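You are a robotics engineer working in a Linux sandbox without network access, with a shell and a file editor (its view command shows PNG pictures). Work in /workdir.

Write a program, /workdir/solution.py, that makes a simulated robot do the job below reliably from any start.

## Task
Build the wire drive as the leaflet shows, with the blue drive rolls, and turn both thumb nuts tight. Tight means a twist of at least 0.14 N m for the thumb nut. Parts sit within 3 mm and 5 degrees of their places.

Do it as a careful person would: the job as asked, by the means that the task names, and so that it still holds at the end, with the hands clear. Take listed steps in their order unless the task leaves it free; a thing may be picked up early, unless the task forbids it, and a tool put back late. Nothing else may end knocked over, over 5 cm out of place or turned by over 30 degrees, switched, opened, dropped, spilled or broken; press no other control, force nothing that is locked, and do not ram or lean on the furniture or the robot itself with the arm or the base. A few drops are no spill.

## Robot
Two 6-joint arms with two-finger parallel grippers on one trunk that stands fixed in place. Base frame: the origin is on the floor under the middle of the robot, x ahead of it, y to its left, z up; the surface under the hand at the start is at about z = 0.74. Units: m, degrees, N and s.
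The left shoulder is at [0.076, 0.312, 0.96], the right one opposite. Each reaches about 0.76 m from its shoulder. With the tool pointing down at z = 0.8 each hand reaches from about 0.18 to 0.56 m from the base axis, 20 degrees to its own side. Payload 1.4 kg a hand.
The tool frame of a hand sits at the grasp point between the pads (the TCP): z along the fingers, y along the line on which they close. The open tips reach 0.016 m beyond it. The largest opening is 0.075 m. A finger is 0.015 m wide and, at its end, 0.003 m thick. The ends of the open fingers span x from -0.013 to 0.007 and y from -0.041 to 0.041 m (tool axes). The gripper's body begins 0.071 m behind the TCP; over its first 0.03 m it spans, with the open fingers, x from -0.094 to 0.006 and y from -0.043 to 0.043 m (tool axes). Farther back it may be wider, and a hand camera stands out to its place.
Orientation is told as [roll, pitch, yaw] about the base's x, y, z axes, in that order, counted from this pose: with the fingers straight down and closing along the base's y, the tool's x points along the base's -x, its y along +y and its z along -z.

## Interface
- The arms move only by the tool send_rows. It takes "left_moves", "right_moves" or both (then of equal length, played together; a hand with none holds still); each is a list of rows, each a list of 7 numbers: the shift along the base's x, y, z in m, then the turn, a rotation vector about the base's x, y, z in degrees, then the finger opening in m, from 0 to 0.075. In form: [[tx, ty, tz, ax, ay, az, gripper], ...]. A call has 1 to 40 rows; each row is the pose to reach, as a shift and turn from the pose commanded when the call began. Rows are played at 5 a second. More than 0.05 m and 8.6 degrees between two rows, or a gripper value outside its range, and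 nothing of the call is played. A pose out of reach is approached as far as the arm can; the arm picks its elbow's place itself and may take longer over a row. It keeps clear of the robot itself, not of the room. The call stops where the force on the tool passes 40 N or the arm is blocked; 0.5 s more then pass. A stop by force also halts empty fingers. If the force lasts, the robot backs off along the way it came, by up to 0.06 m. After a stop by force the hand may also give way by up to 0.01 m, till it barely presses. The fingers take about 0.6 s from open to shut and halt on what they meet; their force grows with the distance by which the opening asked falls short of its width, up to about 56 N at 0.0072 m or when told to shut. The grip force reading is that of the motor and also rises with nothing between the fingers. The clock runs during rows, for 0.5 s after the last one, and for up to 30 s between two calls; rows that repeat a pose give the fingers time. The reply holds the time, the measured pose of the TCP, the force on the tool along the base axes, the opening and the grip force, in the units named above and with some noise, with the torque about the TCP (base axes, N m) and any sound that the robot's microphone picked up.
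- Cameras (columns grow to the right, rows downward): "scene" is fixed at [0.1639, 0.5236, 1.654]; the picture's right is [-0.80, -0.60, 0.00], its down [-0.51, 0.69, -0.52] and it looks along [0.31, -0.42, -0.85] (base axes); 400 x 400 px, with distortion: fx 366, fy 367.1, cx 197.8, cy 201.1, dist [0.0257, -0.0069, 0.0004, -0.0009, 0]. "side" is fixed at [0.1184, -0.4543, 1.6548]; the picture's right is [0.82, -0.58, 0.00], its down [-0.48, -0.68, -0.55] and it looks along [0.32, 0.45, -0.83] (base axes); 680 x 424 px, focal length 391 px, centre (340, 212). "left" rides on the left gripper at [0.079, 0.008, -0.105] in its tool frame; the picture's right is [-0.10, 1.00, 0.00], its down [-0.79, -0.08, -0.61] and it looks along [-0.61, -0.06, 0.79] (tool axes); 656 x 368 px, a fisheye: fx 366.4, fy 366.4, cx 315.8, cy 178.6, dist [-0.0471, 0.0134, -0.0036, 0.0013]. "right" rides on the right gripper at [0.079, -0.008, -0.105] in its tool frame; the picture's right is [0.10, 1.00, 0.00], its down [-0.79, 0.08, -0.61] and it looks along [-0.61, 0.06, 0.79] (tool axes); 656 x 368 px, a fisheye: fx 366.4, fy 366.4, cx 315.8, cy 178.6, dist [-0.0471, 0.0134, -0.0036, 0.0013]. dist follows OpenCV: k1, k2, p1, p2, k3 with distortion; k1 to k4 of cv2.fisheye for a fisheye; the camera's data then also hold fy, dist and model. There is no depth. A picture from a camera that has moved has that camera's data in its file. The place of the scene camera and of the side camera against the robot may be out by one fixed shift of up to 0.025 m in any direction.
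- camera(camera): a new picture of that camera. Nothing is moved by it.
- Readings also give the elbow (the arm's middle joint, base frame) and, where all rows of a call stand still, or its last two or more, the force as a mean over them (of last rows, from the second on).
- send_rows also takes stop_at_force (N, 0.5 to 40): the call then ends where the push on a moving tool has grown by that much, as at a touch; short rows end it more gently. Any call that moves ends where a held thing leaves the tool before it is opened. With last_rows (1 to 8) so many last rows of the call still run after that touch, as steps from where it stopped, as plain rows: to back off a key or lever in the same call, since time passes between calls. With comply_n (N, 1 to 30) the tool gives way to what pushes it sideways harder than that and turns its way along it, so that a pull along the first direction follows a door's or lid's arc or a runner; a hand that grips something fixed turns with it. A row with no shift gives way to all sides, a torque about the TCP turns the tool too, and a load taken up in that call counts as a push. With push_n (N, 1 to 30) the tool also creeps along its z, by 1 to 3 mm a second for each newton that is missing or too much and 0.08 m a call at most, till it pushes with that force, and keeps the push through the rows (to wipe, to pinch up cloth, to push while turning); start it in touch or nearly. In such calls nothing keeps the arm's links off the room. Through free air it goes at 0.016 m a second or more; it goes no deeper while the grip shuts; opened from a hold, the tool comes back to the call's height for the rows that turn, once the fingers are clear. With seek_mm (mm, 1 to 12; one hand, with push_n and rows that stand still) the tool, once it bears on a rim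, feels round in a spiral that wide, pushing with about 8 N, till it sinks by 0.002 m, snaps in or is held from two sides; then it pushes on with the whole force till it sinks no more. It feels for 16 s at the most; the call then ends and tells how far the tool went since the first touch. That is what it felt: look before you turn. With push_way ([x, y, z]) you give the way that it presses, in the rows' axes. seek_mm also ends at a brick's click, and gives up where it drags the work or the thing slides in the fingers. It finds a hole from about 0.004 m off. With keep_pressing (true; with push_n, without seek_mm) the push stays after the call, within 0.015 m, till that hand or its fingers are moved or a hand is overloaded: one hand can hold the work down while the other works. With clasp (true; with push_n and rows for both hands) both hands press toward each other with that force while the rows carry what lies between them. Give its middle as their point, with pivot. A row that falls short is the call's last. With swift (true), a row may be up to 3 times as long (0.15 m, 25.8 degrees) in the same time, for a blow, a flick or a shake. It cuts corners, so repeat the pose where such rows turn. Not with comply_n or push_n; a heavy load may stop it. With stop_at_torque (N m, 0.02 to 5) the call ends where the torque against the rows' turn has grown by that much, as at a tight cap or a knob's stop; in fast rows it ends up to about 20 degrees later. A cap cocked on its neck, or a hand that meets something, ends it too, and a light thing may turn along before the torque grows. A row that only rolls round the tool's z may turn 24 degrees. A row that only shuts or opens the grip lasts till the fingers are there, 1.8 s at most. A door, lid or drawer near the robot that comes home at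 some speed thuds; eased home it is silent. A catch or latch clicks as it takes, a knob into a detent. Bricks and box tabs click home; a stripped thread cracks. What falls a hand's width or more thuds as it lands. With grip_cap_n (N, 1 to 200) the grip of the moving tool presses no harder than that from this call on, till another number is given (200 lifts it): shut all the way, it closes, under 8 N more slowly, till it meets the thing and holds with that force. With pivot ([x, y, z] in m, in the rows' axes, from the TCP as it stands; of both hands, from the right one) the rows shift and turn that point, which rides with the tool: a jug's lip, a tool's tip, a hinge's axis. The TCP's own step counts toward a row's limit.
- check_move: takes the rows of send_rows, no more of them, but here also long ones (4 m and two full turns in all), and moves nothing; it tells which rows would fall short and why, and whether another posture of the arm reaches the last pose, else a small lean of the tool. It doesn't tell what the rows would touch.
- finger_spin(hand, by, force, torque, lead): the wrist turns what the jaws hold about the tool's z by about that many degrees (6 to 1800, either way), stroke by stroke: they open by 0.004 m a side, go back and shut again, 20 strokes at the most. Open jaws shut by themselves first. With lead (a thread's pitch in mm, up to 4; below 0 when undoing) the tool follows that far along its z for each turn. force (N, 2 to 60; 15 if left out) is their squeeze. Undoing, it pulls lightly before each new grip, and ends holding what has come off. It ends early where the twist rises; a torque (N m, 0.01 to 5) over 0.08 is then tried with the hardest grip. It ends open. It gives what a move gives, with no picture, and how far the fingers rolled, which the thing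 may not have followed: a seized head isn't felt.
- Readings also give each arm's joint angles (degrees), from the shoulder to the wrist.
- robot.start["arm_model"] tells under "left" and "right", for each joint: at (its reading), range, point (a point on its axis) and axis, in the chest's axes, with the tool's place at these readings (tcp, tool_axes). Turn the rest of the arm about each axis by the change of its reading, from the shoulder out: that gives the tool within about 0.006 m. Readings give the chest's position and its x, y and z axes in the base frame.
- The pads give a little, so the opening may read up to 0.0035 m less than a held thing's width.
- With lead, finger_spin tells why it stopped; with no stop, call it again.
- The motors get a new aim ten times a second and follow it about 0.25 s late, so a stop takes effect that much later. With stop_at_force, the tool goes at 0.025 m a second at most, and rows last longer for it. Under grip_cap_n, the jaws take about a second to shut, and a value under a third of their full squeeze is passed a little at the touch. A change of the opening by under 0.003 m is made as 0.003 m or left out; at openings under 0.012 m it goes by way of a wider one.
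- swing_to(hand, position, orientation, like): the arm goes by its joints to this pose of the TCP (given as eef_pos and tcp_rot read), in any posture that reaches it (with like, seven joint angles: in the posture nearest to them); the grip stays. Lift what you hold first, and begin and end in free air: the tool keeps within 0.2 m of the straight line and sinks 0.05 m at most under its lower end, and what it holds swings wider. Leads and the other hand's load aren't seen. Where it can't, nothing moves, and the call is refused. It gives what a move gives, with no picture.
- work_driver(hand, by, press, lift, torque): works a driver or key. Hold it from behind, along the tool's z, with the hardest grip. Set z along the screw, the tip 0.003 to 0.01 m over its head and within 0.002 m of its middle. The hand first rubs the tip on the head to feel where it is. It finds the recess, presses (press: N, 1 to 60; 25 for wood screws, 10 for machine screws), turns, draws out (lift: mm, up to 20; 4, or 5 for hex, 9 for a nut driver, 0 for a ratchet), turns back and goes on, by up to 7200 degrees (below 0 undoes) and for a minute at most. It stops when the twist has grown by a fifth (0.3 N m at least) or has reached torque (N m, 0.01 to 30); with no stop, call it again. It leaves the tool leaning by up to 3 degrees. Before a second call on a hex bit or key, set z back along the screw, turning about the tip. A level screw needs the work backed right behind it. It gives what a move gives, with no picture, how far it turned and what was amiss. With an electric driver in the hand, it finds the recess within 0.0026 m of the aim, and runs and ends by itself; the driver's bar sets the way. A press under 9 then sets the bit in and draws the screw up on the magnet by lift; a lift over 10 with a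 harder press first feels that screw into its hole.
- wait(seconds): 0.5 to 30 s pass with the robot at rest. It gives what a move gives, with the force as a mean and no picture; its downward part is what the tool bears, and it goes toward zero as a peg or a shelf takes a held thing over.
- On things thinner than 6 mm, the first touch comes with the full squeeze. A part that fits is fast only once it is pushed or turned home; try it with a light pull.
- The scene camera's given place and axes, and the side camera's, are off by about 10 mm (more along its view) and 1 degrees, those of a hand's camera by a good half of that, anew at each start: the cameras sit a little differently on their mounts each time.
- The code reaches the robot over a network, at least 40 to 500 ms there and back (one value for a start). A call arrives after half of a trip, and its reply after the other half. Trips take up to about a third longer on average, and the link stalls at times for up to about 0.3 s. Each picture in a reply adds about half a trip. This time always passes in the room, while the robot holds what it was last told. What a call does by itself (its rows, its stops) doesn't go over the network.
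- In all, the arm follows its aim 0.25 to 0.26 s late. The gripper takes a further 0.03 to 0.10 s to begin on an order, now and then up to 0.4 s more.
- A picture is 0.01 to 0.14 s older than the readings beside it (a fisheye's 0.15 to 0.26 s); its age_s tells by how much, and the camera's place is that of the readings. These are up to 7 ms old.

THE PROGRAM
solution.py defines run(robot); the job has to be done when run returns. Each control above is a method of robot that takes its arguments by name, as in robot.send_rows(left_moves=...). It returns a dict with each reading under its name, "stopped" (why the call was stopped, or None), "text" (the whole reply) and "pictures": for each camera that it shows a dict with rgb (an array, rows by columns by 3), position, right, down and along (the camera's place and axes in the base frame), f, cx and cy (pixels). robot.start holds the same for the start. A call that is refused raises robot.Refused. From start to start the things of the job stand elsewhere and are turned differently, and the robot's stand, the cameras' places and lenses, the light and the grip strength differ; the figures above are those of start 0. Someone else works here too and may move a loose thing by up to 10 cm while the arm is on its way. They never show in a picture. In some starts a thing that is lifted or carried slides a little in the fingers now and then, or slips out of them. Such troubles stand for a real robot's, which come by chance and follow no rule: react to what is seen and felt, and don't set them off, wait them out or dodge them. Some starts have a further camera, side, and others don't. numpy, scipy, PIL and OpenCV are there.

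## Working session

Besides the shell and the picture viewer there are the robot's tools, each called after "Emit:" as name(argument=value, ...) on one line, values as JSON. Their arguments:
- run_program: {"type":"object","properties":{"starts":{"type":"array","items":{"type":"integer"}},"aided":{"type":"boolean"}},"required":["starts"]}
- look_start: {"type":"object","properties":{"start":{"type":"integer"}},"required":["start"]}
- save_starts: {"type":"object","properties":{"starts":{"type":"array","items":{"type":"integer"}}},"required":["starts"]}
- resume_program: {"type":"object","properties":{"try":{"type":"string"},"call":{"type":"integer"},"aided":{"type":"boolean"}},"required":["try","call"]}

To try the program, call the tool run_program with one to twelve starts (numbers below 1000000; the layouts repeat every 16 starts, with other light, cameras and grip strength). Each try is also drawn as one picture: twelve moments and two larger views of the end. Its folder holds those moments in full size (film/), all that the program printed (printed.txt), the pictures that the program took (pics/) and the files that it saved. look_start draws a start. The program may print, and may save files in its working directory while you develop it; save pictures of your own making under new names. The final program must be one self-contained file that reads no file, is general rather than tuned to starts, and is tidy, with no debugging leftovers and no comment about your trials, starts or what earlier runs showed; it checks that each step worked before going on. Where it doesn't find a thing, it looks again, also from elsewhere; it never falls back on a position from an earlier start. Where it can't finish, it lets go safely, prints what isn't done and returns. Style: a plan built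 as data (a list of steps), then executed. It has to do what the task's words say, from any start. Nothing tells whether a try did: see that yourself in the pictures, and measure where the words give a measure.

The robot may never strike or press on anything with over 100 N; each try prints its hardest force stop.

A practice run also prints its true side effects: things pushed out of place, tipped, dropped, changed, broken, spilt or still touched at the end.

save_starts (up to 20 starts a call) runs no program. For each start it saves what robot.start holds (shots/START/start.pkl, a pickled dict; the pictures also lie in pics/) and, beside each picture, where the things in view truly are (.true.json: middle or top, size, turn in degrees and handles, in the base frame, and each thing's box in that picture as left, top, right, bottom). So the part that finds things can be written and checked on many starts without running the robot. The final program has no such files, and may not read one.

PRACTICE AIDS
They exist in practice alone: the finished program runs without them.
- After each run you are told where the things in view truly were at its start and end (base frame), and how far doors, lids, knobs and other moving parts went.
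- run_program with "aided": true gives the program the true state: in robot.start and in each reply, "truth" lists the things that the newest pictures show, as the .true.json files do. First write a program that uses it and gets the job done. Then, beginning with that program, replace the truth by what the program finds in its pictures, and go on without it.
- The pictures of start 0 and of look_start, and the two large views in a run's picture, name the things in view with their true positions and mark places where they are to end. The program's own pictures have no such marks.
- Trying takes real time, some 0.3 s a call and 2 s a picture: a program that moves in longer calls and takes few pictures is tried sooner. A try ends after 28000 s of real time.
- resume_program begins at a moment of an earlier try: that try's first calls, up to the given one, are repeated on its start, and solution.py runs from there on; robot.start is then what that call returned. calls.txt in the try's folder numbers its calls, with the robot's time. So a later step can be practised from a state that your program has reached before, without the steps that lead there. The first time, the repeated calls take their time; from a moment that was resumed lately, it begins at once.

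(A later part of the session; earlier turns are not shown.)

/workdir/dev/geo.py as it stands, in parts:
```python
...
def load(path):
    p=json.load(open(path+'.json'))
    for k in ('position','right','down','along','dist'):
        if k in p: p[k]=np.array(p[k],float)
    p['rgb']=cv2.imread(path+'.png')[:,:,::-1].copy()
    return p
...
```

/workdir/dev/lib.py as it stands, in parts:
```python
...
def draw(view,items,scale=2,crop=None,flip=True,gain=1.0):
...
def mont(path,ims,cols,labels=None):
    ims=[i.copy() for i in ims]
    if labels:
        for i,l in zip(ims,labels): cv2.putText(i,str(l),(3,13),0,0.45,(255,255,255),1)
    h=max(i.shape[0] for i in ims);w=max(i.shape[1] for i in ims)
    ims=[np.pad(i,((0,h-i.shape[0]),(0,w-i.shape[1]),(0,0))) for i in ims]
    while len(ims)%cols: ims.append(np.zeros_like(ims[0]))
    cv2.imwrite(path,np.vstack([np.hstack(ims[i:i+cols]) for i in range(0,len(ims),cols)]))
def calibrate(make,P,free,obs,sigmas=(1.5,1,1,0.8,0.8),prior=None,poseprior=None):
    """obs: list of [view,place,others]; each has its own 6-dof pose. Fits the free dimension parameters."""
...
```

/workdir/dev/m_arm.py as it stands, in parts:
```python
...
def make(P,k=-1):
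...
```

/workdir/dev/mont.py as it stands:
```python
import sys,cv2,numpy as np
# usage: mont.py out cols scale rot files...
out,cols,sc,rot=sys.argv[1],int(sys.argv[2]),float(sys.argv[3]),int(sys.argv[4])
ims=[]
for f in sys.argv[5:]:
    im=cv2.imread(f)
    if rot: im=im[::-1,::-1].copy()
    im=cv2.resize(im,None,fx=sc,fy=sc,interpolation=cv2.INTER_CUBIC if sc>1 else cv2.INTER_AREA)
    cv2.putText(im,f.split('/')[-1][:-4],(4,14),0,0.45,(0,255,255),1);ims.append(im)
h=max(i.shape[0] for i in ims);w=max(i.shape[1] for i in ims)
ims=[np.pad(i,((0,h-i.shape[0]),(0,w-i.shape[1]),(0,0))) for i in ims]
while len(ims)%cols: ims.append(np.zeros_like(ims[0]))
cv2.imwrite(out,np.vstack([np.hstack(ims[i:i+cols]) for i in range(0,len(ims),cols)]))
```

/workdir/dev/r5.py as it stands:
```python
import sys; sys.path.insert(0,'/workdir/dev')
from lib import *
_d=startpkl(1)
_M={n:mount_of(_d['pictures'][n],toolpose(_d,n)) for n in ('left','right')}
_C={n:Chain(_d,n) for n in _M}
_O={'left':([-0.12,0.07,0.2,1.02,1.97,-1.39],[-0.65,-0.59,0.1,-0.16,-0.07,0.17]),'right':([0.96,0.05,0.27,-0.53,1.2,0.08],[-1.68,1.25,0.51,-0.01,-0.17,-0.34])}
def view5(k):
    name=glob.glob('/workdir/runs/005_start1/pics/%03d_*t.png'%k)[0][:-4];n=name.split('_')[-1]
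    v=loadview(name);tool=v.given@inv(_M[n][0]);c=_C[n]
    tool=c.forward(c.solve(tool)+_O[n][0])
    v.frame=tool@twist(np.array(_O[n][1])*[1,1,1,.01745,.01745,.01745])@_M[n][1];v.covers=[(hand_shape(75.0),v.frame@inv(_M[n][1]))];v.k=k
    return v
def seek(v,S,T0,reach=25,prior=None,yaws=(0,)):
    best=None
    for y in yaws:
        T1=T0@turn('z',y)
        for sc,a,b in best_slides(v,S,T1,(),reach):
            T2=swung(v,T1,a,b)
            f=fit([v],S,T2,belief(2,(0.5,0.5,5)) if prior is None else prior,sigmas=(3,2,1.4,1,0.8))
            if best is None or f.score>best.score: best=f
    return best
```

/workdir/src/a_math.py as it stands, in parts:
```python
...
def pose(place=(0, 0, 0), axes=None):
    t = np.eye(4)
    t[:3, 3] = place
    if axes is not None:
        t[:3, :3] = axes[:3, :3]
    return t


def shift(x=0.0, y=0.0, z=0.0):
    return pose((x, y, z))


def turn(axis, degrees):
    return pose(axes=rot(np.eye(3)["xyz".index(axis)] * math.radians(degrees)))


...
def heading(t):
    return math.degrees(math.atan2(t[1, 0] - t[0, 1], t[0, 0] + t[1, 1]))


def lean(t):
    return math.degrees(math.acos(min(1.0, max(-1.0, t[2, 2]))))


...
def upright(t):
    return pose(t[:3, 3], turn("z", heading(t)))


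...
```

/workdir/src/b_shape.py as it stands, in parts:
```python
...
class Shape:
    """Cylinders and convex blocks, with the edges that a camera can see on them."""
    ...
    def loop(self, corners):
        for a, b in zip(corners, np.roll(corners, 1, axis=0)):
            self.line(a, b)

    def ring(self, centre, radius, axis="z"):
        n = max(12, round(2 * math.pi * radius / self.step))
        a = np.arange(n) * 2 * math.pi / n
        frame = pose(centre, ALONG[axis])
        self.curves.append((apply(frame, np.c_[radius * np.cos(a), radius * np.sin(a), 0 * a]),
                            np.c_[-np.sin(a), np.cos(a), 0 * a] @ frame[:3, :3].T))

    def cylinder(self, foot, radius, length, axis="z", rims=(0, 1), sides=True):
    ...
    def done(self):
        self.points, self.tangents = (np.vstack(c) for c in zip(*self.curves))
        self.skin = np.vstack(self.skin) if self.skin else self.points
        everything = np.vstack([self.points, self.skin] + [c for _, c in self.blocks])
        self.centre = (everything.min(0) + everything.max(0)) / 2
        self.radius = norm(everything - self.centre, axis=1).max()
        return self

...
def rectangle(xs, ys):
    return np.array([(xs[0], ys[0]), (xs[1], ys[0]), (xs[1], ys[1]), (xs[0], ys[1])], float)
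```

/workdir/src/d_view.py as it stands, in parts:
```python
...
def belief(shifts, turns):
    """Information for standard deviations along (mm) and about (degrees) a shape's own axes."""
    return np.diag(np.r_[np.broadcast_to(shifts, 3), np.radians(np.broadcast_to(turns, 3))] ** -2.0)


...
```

View /workdir/v/a.png

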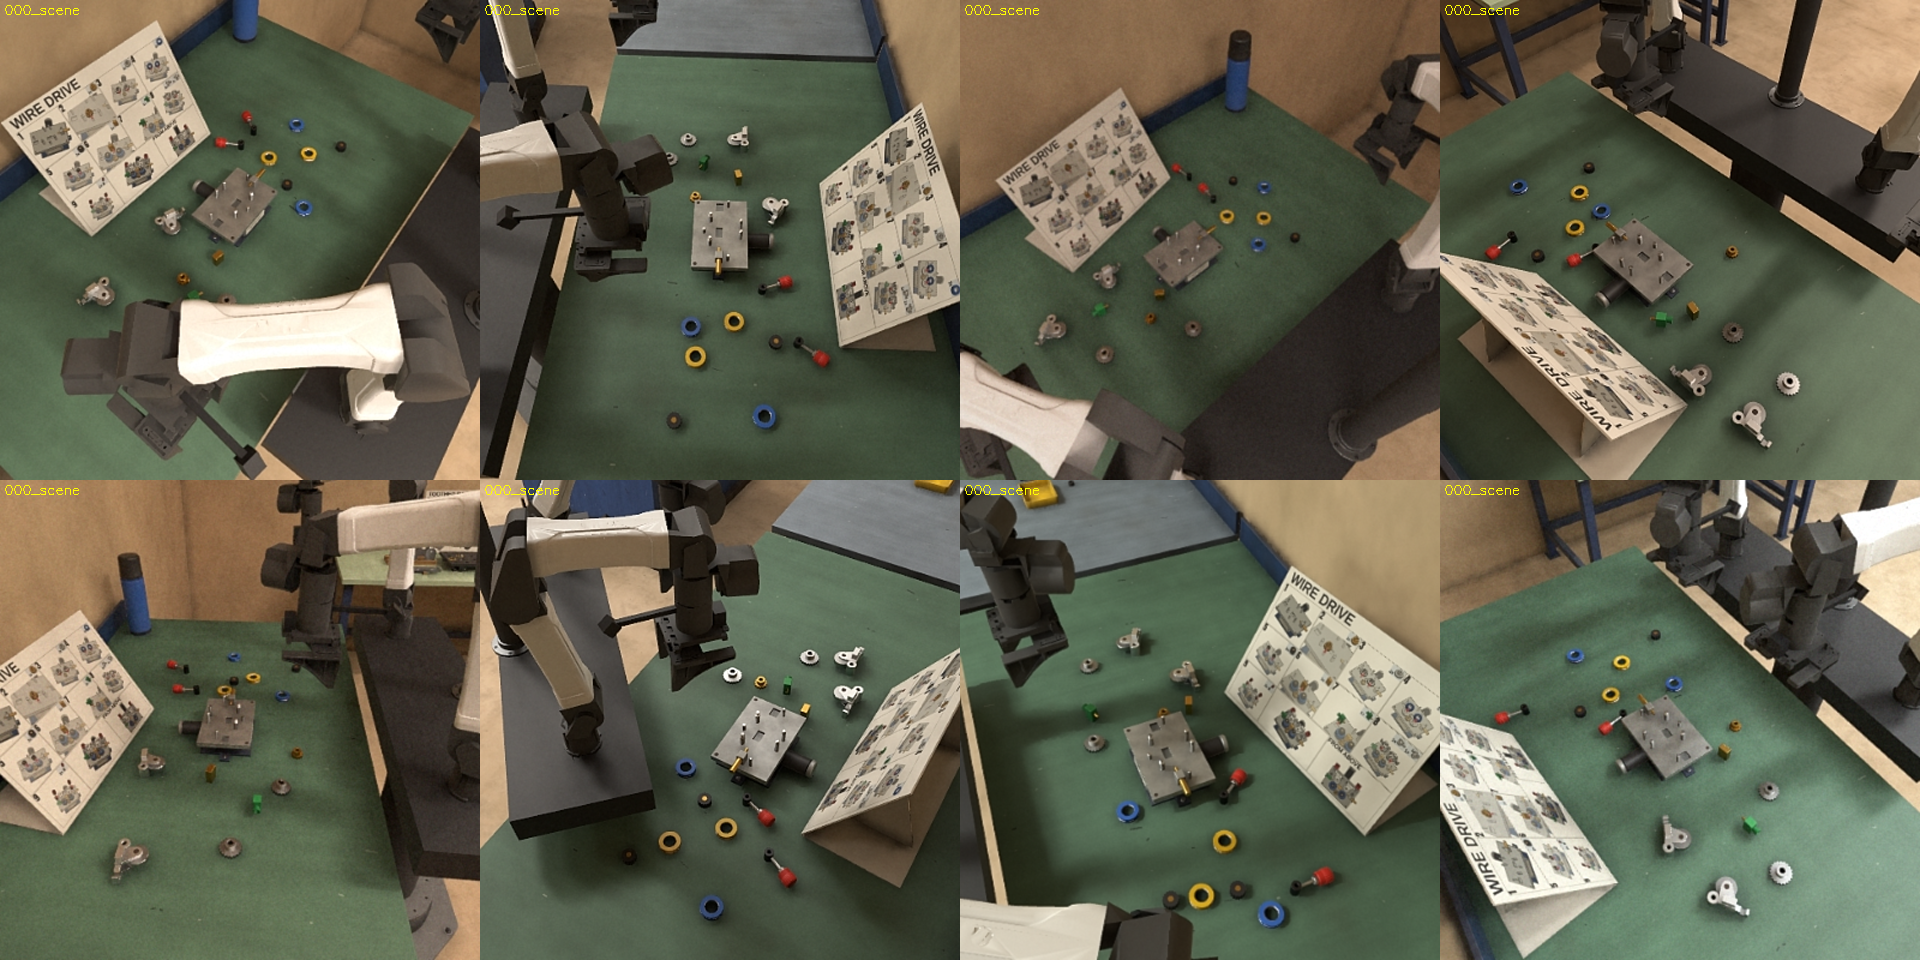

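View /workdir/v/b.png

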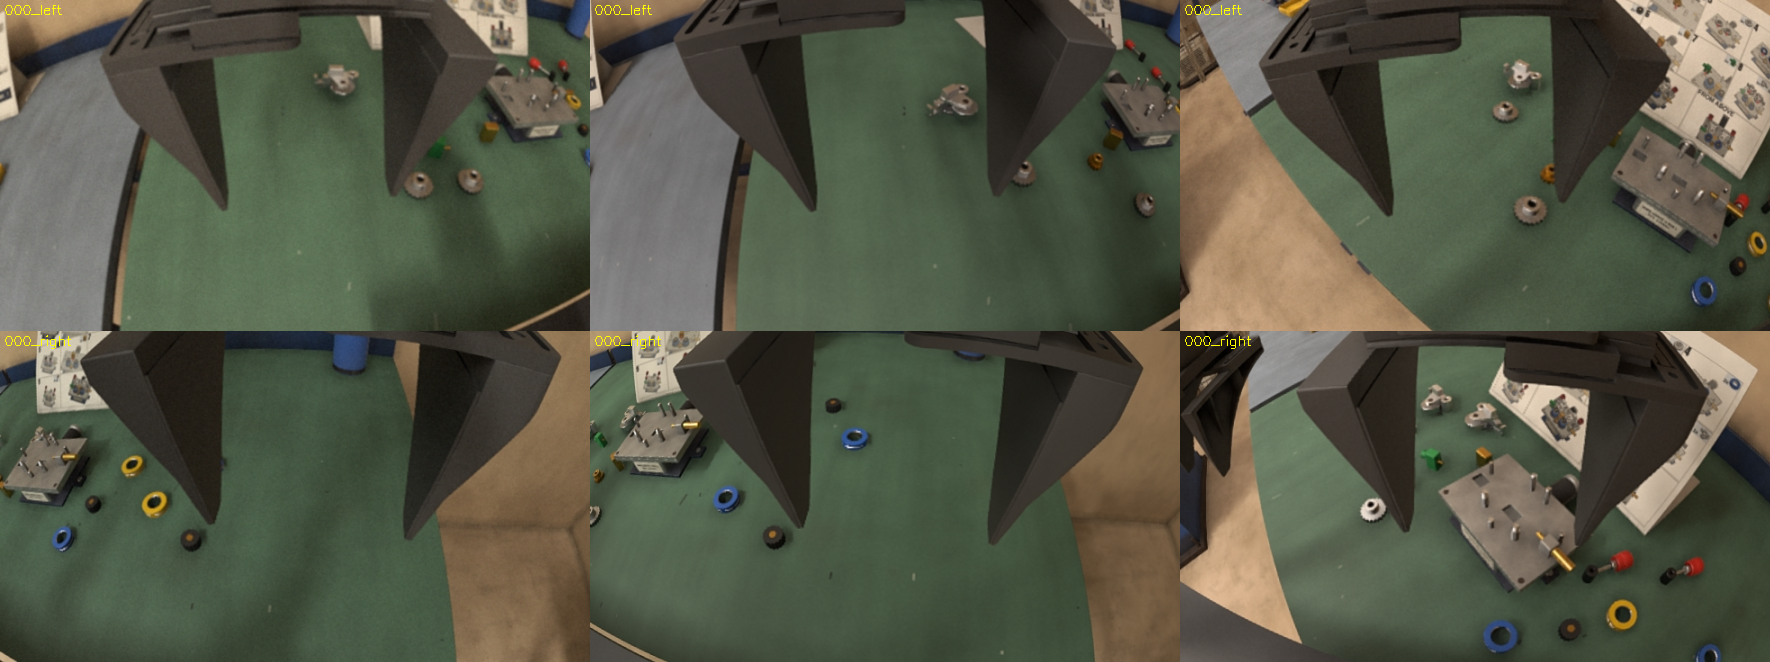

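```bash
cd /workdir && cat > /tmp/c2.py <<'EOF'
import sys; sys.path.insert(0,'/workdir/dev')
from r5 import *
import m_arm
P,_=pickle.load(open('dev/arm1.pkl','rb'));P['pz']=22.5
T0=shift(543,388,738)@turn('z',-70)@shift(29,19,0);obs=[]
S=m_arm.make(P)
for k in (40,54,64,66,69,72):
    v=view5(k);f=seek(v,S,T0);obs.append([v,f.place,()])
for rep in range(2):
    m=np.median([o[1][:3,3] for o in obs],axis=0)
    for o in obs: o[3:]=[pose(m,upright(o[1]))]
    P=calibrate(m_arm.make,P,[k for k in P if k not in('th','ec','eb','by0','pz')],obs,sigmas=(1.5,1,1,.8,.8),poseprior=belief(1.2,(.5,.5,5)))
for o in obs: print(o[1][:3,3],heading(o[1]),lean(o[1]))
EOF
python3 /tmp/c2.py; P=runs/005_start1/pics; python3 dev/mont.py v/a.png 3 1 1 $P/004_left.png $P/009_left.png $P/016_left.png $P/034_left.png $P/104_right.png $P/107_right.png $P/109_right.png $P/111_right.png $P/114_right.png
```

```text
er=10.67(0.11), eh=27.33(0.23), tx0=15.94(0.20), tx1=39.82(0.22), ty0=-8.07(0.30), ty1=3.79(0.34), bx0=10.35(0.43), bx1=42.42(0.26), by1=5.69(0.45), H=27.88(0.14), rx=16.70(0.25), ry=-26.04(0.26), rr=20.13(0.09), r0=8.13(0.23), r1=19.08(0.19), dr=4.90(0.12), ax=6.59(0.34), ay=-25.62(1.20), bx=9.29(0.66), by=-33.99(0.82), cx=14.33(1.26), cy=-36.59(0.60), dx=20.36(1.93), dy=-35.26(0.62), ex=22.63(0.78), ey=-36.35(1.19), fy=-3.16(0.60), f1=52.18(0.27), f2=60.53(0.27), f3=66.46(0.26), fw0=-4.32(0.44), fw1=5.88(0.48), fh=21.30(0.22), ff=7.40(0.24), lz=4.70(0.53)
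er=10.65(0.11), eh=27.26(0.22), tx0=15.96(0.20), tx1=39.83(0.22), ty0=-8.10(0.19), ty1=3.73(0.23), bx0=10.32(0.44), bx1=42.45(0.26), by1=5.65(0.38), H=27.86(0.14), rx=16.73(0.19), ry=-26.06(0.19), rr=20.12(0.09), r0=8.11(0.23), r1=19.05(0.19), dr=4.90(0.12), ax=6.63(0.30), ay=-25.87(1.16), bx=9.41(0.63), by=-34.10(0.79), cx=14.67(1.22), cy=-36.71(0.55), dx=20.49(1.81), dy=-35.22(0.60), ex=22.64(0.79), ey=-36.45(1.25), fy=-3.15(0.52), f1=52.20(0.26), f2=60.53(0.27), f3=66.47(0.26), fw0=-4.32(3.00), fw1=5.87(0.24), fh=21.26(0.22), ff=7.40(0.24), lz=4.68(0.53)
[566.38 376.29 735.78] -70.3808950197464 0.27536023780167934
[566.83 378.32 738.76] -70.24818500935201 0.4486503364030084
[564.23 379.51 735.91] -70.46083367988271 0.23026091364862686
[566.59 379.56 737.48] -71.03916869181239 0.2983451554135347
[564.29 376.39 735.45] -70.15939760649445 0.5558827505984707
[564.52 380.97 736.32] -70.04475734583527 0.2432586873466878
```

View /workdir/v/a.png

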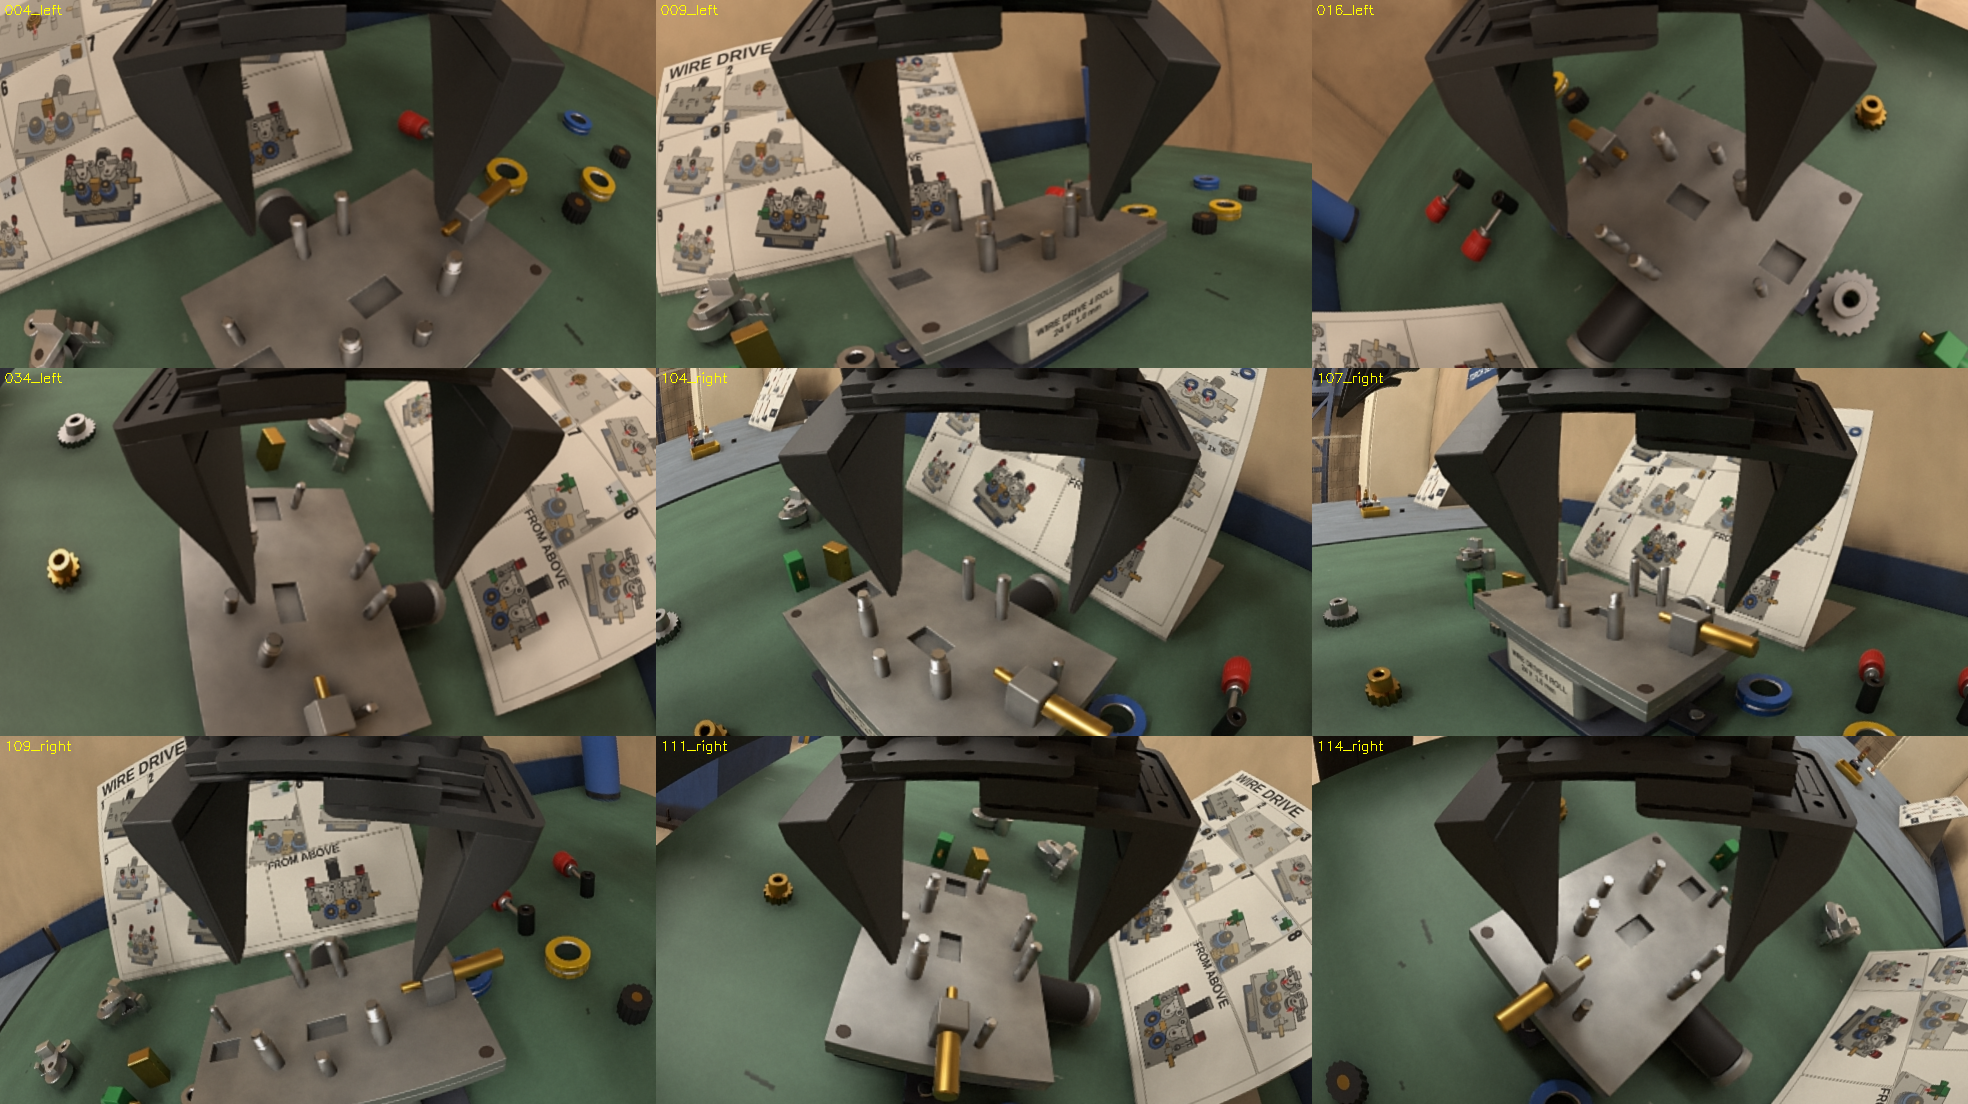

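```bash
cd /workdir && cat > /tmp/c3.py <<'EOF'
import sys; sys.path.insert(0,'/workdir/dev')
from r5 import *
P=dict(w=87.4,yb=61.8,yf=-57.5,th=11.2,sx=79.6,sy=-49.4,sr=3.85,ax=13.9,ay=46.1,ah=28.8,ar=3.9,gx=30.85,gy=-20,gh=28.1,gr=4.9,gs=19.9,gt=3.55,my=-33.2,mh=14.6,mr=3.9,tx=69.5,ty=19.2,tH=21,tr=2.9,
 pw=12.3,p1=7.3,ix0=-78.8,ix1=-58.3,i1=8.3,ox0=59.8,ox1=76.9,o1=7.45,oh=21.7,wz=14.5,or1=4.5,oe1=109.3,or0=1.95,oe0=47.8,
 mr_=19,mz=-30,me=125,bx=55,by0=-45,by1=45,fz=-46,fx=70,fy0=-55,fy1=55,tz=-52,pd=-7)
def make(P):
    g=type('o',(),P);s=Shape(2.0)
    s.box((-g.w,g.w),(g.yf,g.yb),(-g.th,0))
    for k in (-1,1):
        s.ring((k*g.sx,g.sy,0),g.sr)
        s.cylinder((k*g.ax,g.ay,0),g.ar,g.ah)
        s.cylinder((k*g.gx,g.gy,0),g.gr,g.gs);s.cylinder((k*g.gx,g.gy,g.gs),g.gt,g.gh-g.gs,rims=(1,))
        s.cylinder((k*g.tx,g.ty,0),g.tr,g.tH)
    s.cylinder((0,g.my,0),g.mr,g.mh)
    s.loop(np.c_[rectangle((-g.pw,g.pw),(-g.p1,g.p1)),np.zeros(4)]);s.loop(np.c_[rectangle((g.ix0,g.ix1),(-g.i1,g.i1)),np.zeros(4)])
    s.box((g.ox0,g.ox1),(-g.o1,g.o1),(0,g.oh))
    s.cylinder((g.ox1,0,g.wz),g.or1,g.oe1-g.ox1,'x');s.cylinder((g.oe0,0,g.wz),g.or0,g.ox0-g.oe0,'x')
    s.cylinder((0,g.by1,g.mz),g.mr_,g.me-g.by1,'y',rims=(1,))
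    s.box((-g.bx,g.bx),(g.by0,g.by1),(g.fz,-g.th),rims=(0,))
    s.box((-g.fx,g.fx),(g.fy0,g.fy1),(g.tz,g.fz))
    return s.done()
S=make(P);obs=[];T0=shift(509.4,56.8,789)@turn('z',-89.5)
for k in (4,6,9,11,14,16,19,21,24,26,29,31,34,36,40,43,45,54,92,94,104,107,109,111,114,118):
    v=view5(k);f=fit([v],S,T0,belief(2,.5),sigmas=(4,3,2,1.4,1,.8));obs.append([v,f.place,(),T0]);
base=['mr_','mz','me','bx','by0','by1','fz','fx','fy0','fy1','tz']
if len(sys.argv)>1: P.update(eval(sys.argv[1]))
P=calibrate(make,P,base,obs,sigmas=(4,3,3,2,2,1.5),poseprior=belief(1.5,.4))
P=calibrate(make,P,[k for k in P if k not in ('w','pd')],obs,sigmas=(1,.8,.8),poseprior=belief(1.5,.4))
S=make(P)
mont('v/a.png',[draw(obs[i][0],[(S,obs[i][1])],1.4,gain=1.5) for i in (2,5,15,16,21,24)],2)
EOF
python3 /tmp/c3.py
```

```text
mr_=16.32(0.13), mz=-28.89(0.31), me=126.20(0.50), bx=51.44(0.43), by0=-45.26(0.23), by1=45.96(2.06), fz=-44.90(0.20), fx=69.84(0.19), fy0=-56.63(0.15), fy1=57.25(0.93), tz=-48.61(0.25)
yb=61.40(0.12), yf=-57.85(0.07), th=11.38(0.07), sx=79.63(0.15), sy=-49.61(0.16), sr=3.83(0.10), ax=13.97(0.05), ay=45.87(0.09), ah=28.82(0.14), ar=3.82(0.04), gx=30.86(0.05), gy=-20.38(0.08), gh=28.11(0.13), gr=4.91(0.04), gs=20.09(0.15), gt=3.50(0.06), my=-33.54(0.11), mh=14.59(0.17), mr=3.92(0.06), tx=69.51(0.07), ty=18.53(0.10), tH=21.30(0.14), tr=2.93(0.05), pw=12.42(0.09), p1=7.42(0.09), ix0=-78.94(0.12), ix1=-58.34(0.12), i1=8.33(0.10), ox0=59.95(0.09), ox1=77.07(0.09), o1=7.40(0.07), oh=21.73(0.11), wz=14.83(0.11), or1=4.55(0.07), oe1=109.33(0.19), or0=1.83(0.09), oe0=48.07(0.17), mr_=16.13(0.07), mz=-28.49(0.19), me=125.72(0.36), bx=51.21(0.28), by0=-45.33(0.15), by1=45.68(1.73), fz=-44.81(0.13), fx=69.52(0.12), fy0=-56.95(0.11), fy1=59.51(0.56), tz=-49.30(0.15)
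```

View /workdir/v/a.png

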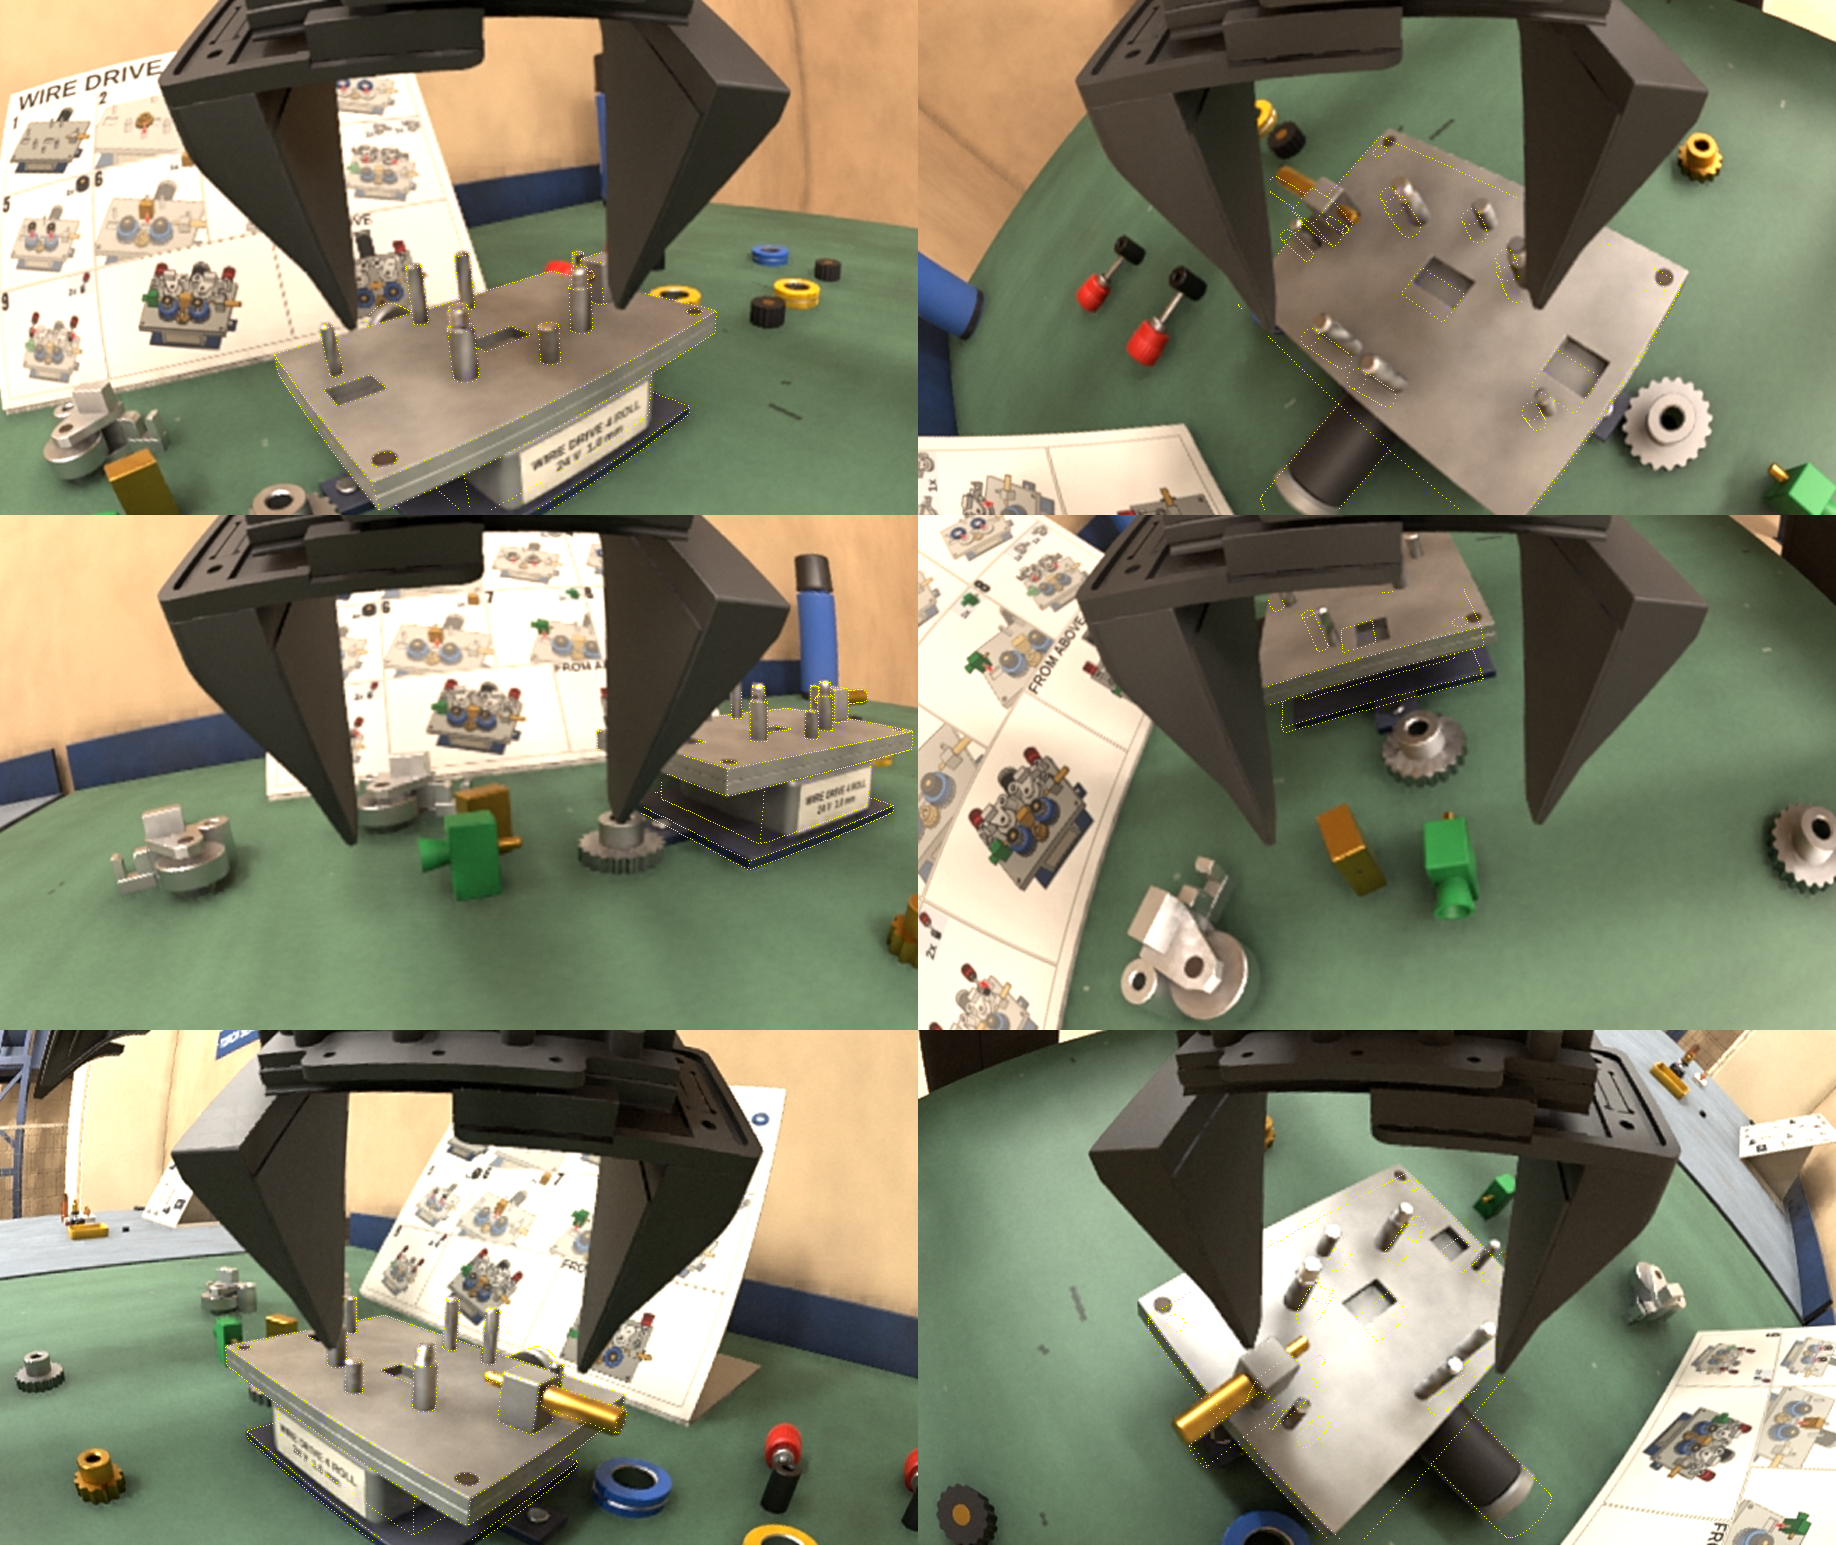

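```bash
cd /workdir && sed -i 's/shift(509.4,56.8,789)/shift(501,56.8,789)/' /tmp/c3.py && python3 /tmp/c3.py "dict(bx=40,mr_=16,mz=-29,me=118,fz=-45,tz=-50)"
```

```text
mr_=16.43(0.12), mz=-28.76(0.26), me=120.72(0.30), bx=37.11(0.31), by0=-47.35(0.24), by1=43.08(1.40), fz=-44.47(0.19), fx=69.76(0.20), fy0=-56.49(0.13), fy1=59.60(0.76), tz=-46.23(0.24)
yb=61.60(0.07), yf=-57.63(0.05), th=11.36(0.06), sx=79.52(0.10), sy=-49.44(0.10), sr=3.84(0.06), ax=13.92(0.04), ay=45.94(0.06), ah=28.74(0.10), ar=3.89(0.03), gx=30.85(0.04), gy=-20.10(0.05), gh=27.96(0.10), gr=4.92(0.03), gs=19.96(0.12), gt=3.62(0.04), my=-33.34(0.08), mh=14.46(0.14), mr=3.91(0.05), tx=69.52(0.06), ty=19.07(0.07), tH=20.93(0.11), tr=2.87(0.04), pw=12.36(0.07), p1=7.29(0.05), ix0=-78.81(0.11), ix1=-58.26(0.10), i1=8.31(0.06), ox0=59.84(0.07), ox1=76.98(0.08), o1=7.42(0.05), oh=21.71(0.09), wz=14.34(0.09), or1=5.24(0.05), oe1=108.91(0.14), or0=2.12(0.07), oe0=47.82(0.13), mr_=16.37(0.07), mz=-28.69(0.15), me=120.62(0.18), bx=36.61(0.22), by0=-47.36(0.15), by1=42.25(0.86), fz=-44.51(0.12), fx=69.52(0.12), fy0=-57.18(0.09), fy1=59.95(0.39), tz=-44.71(0.14)
```

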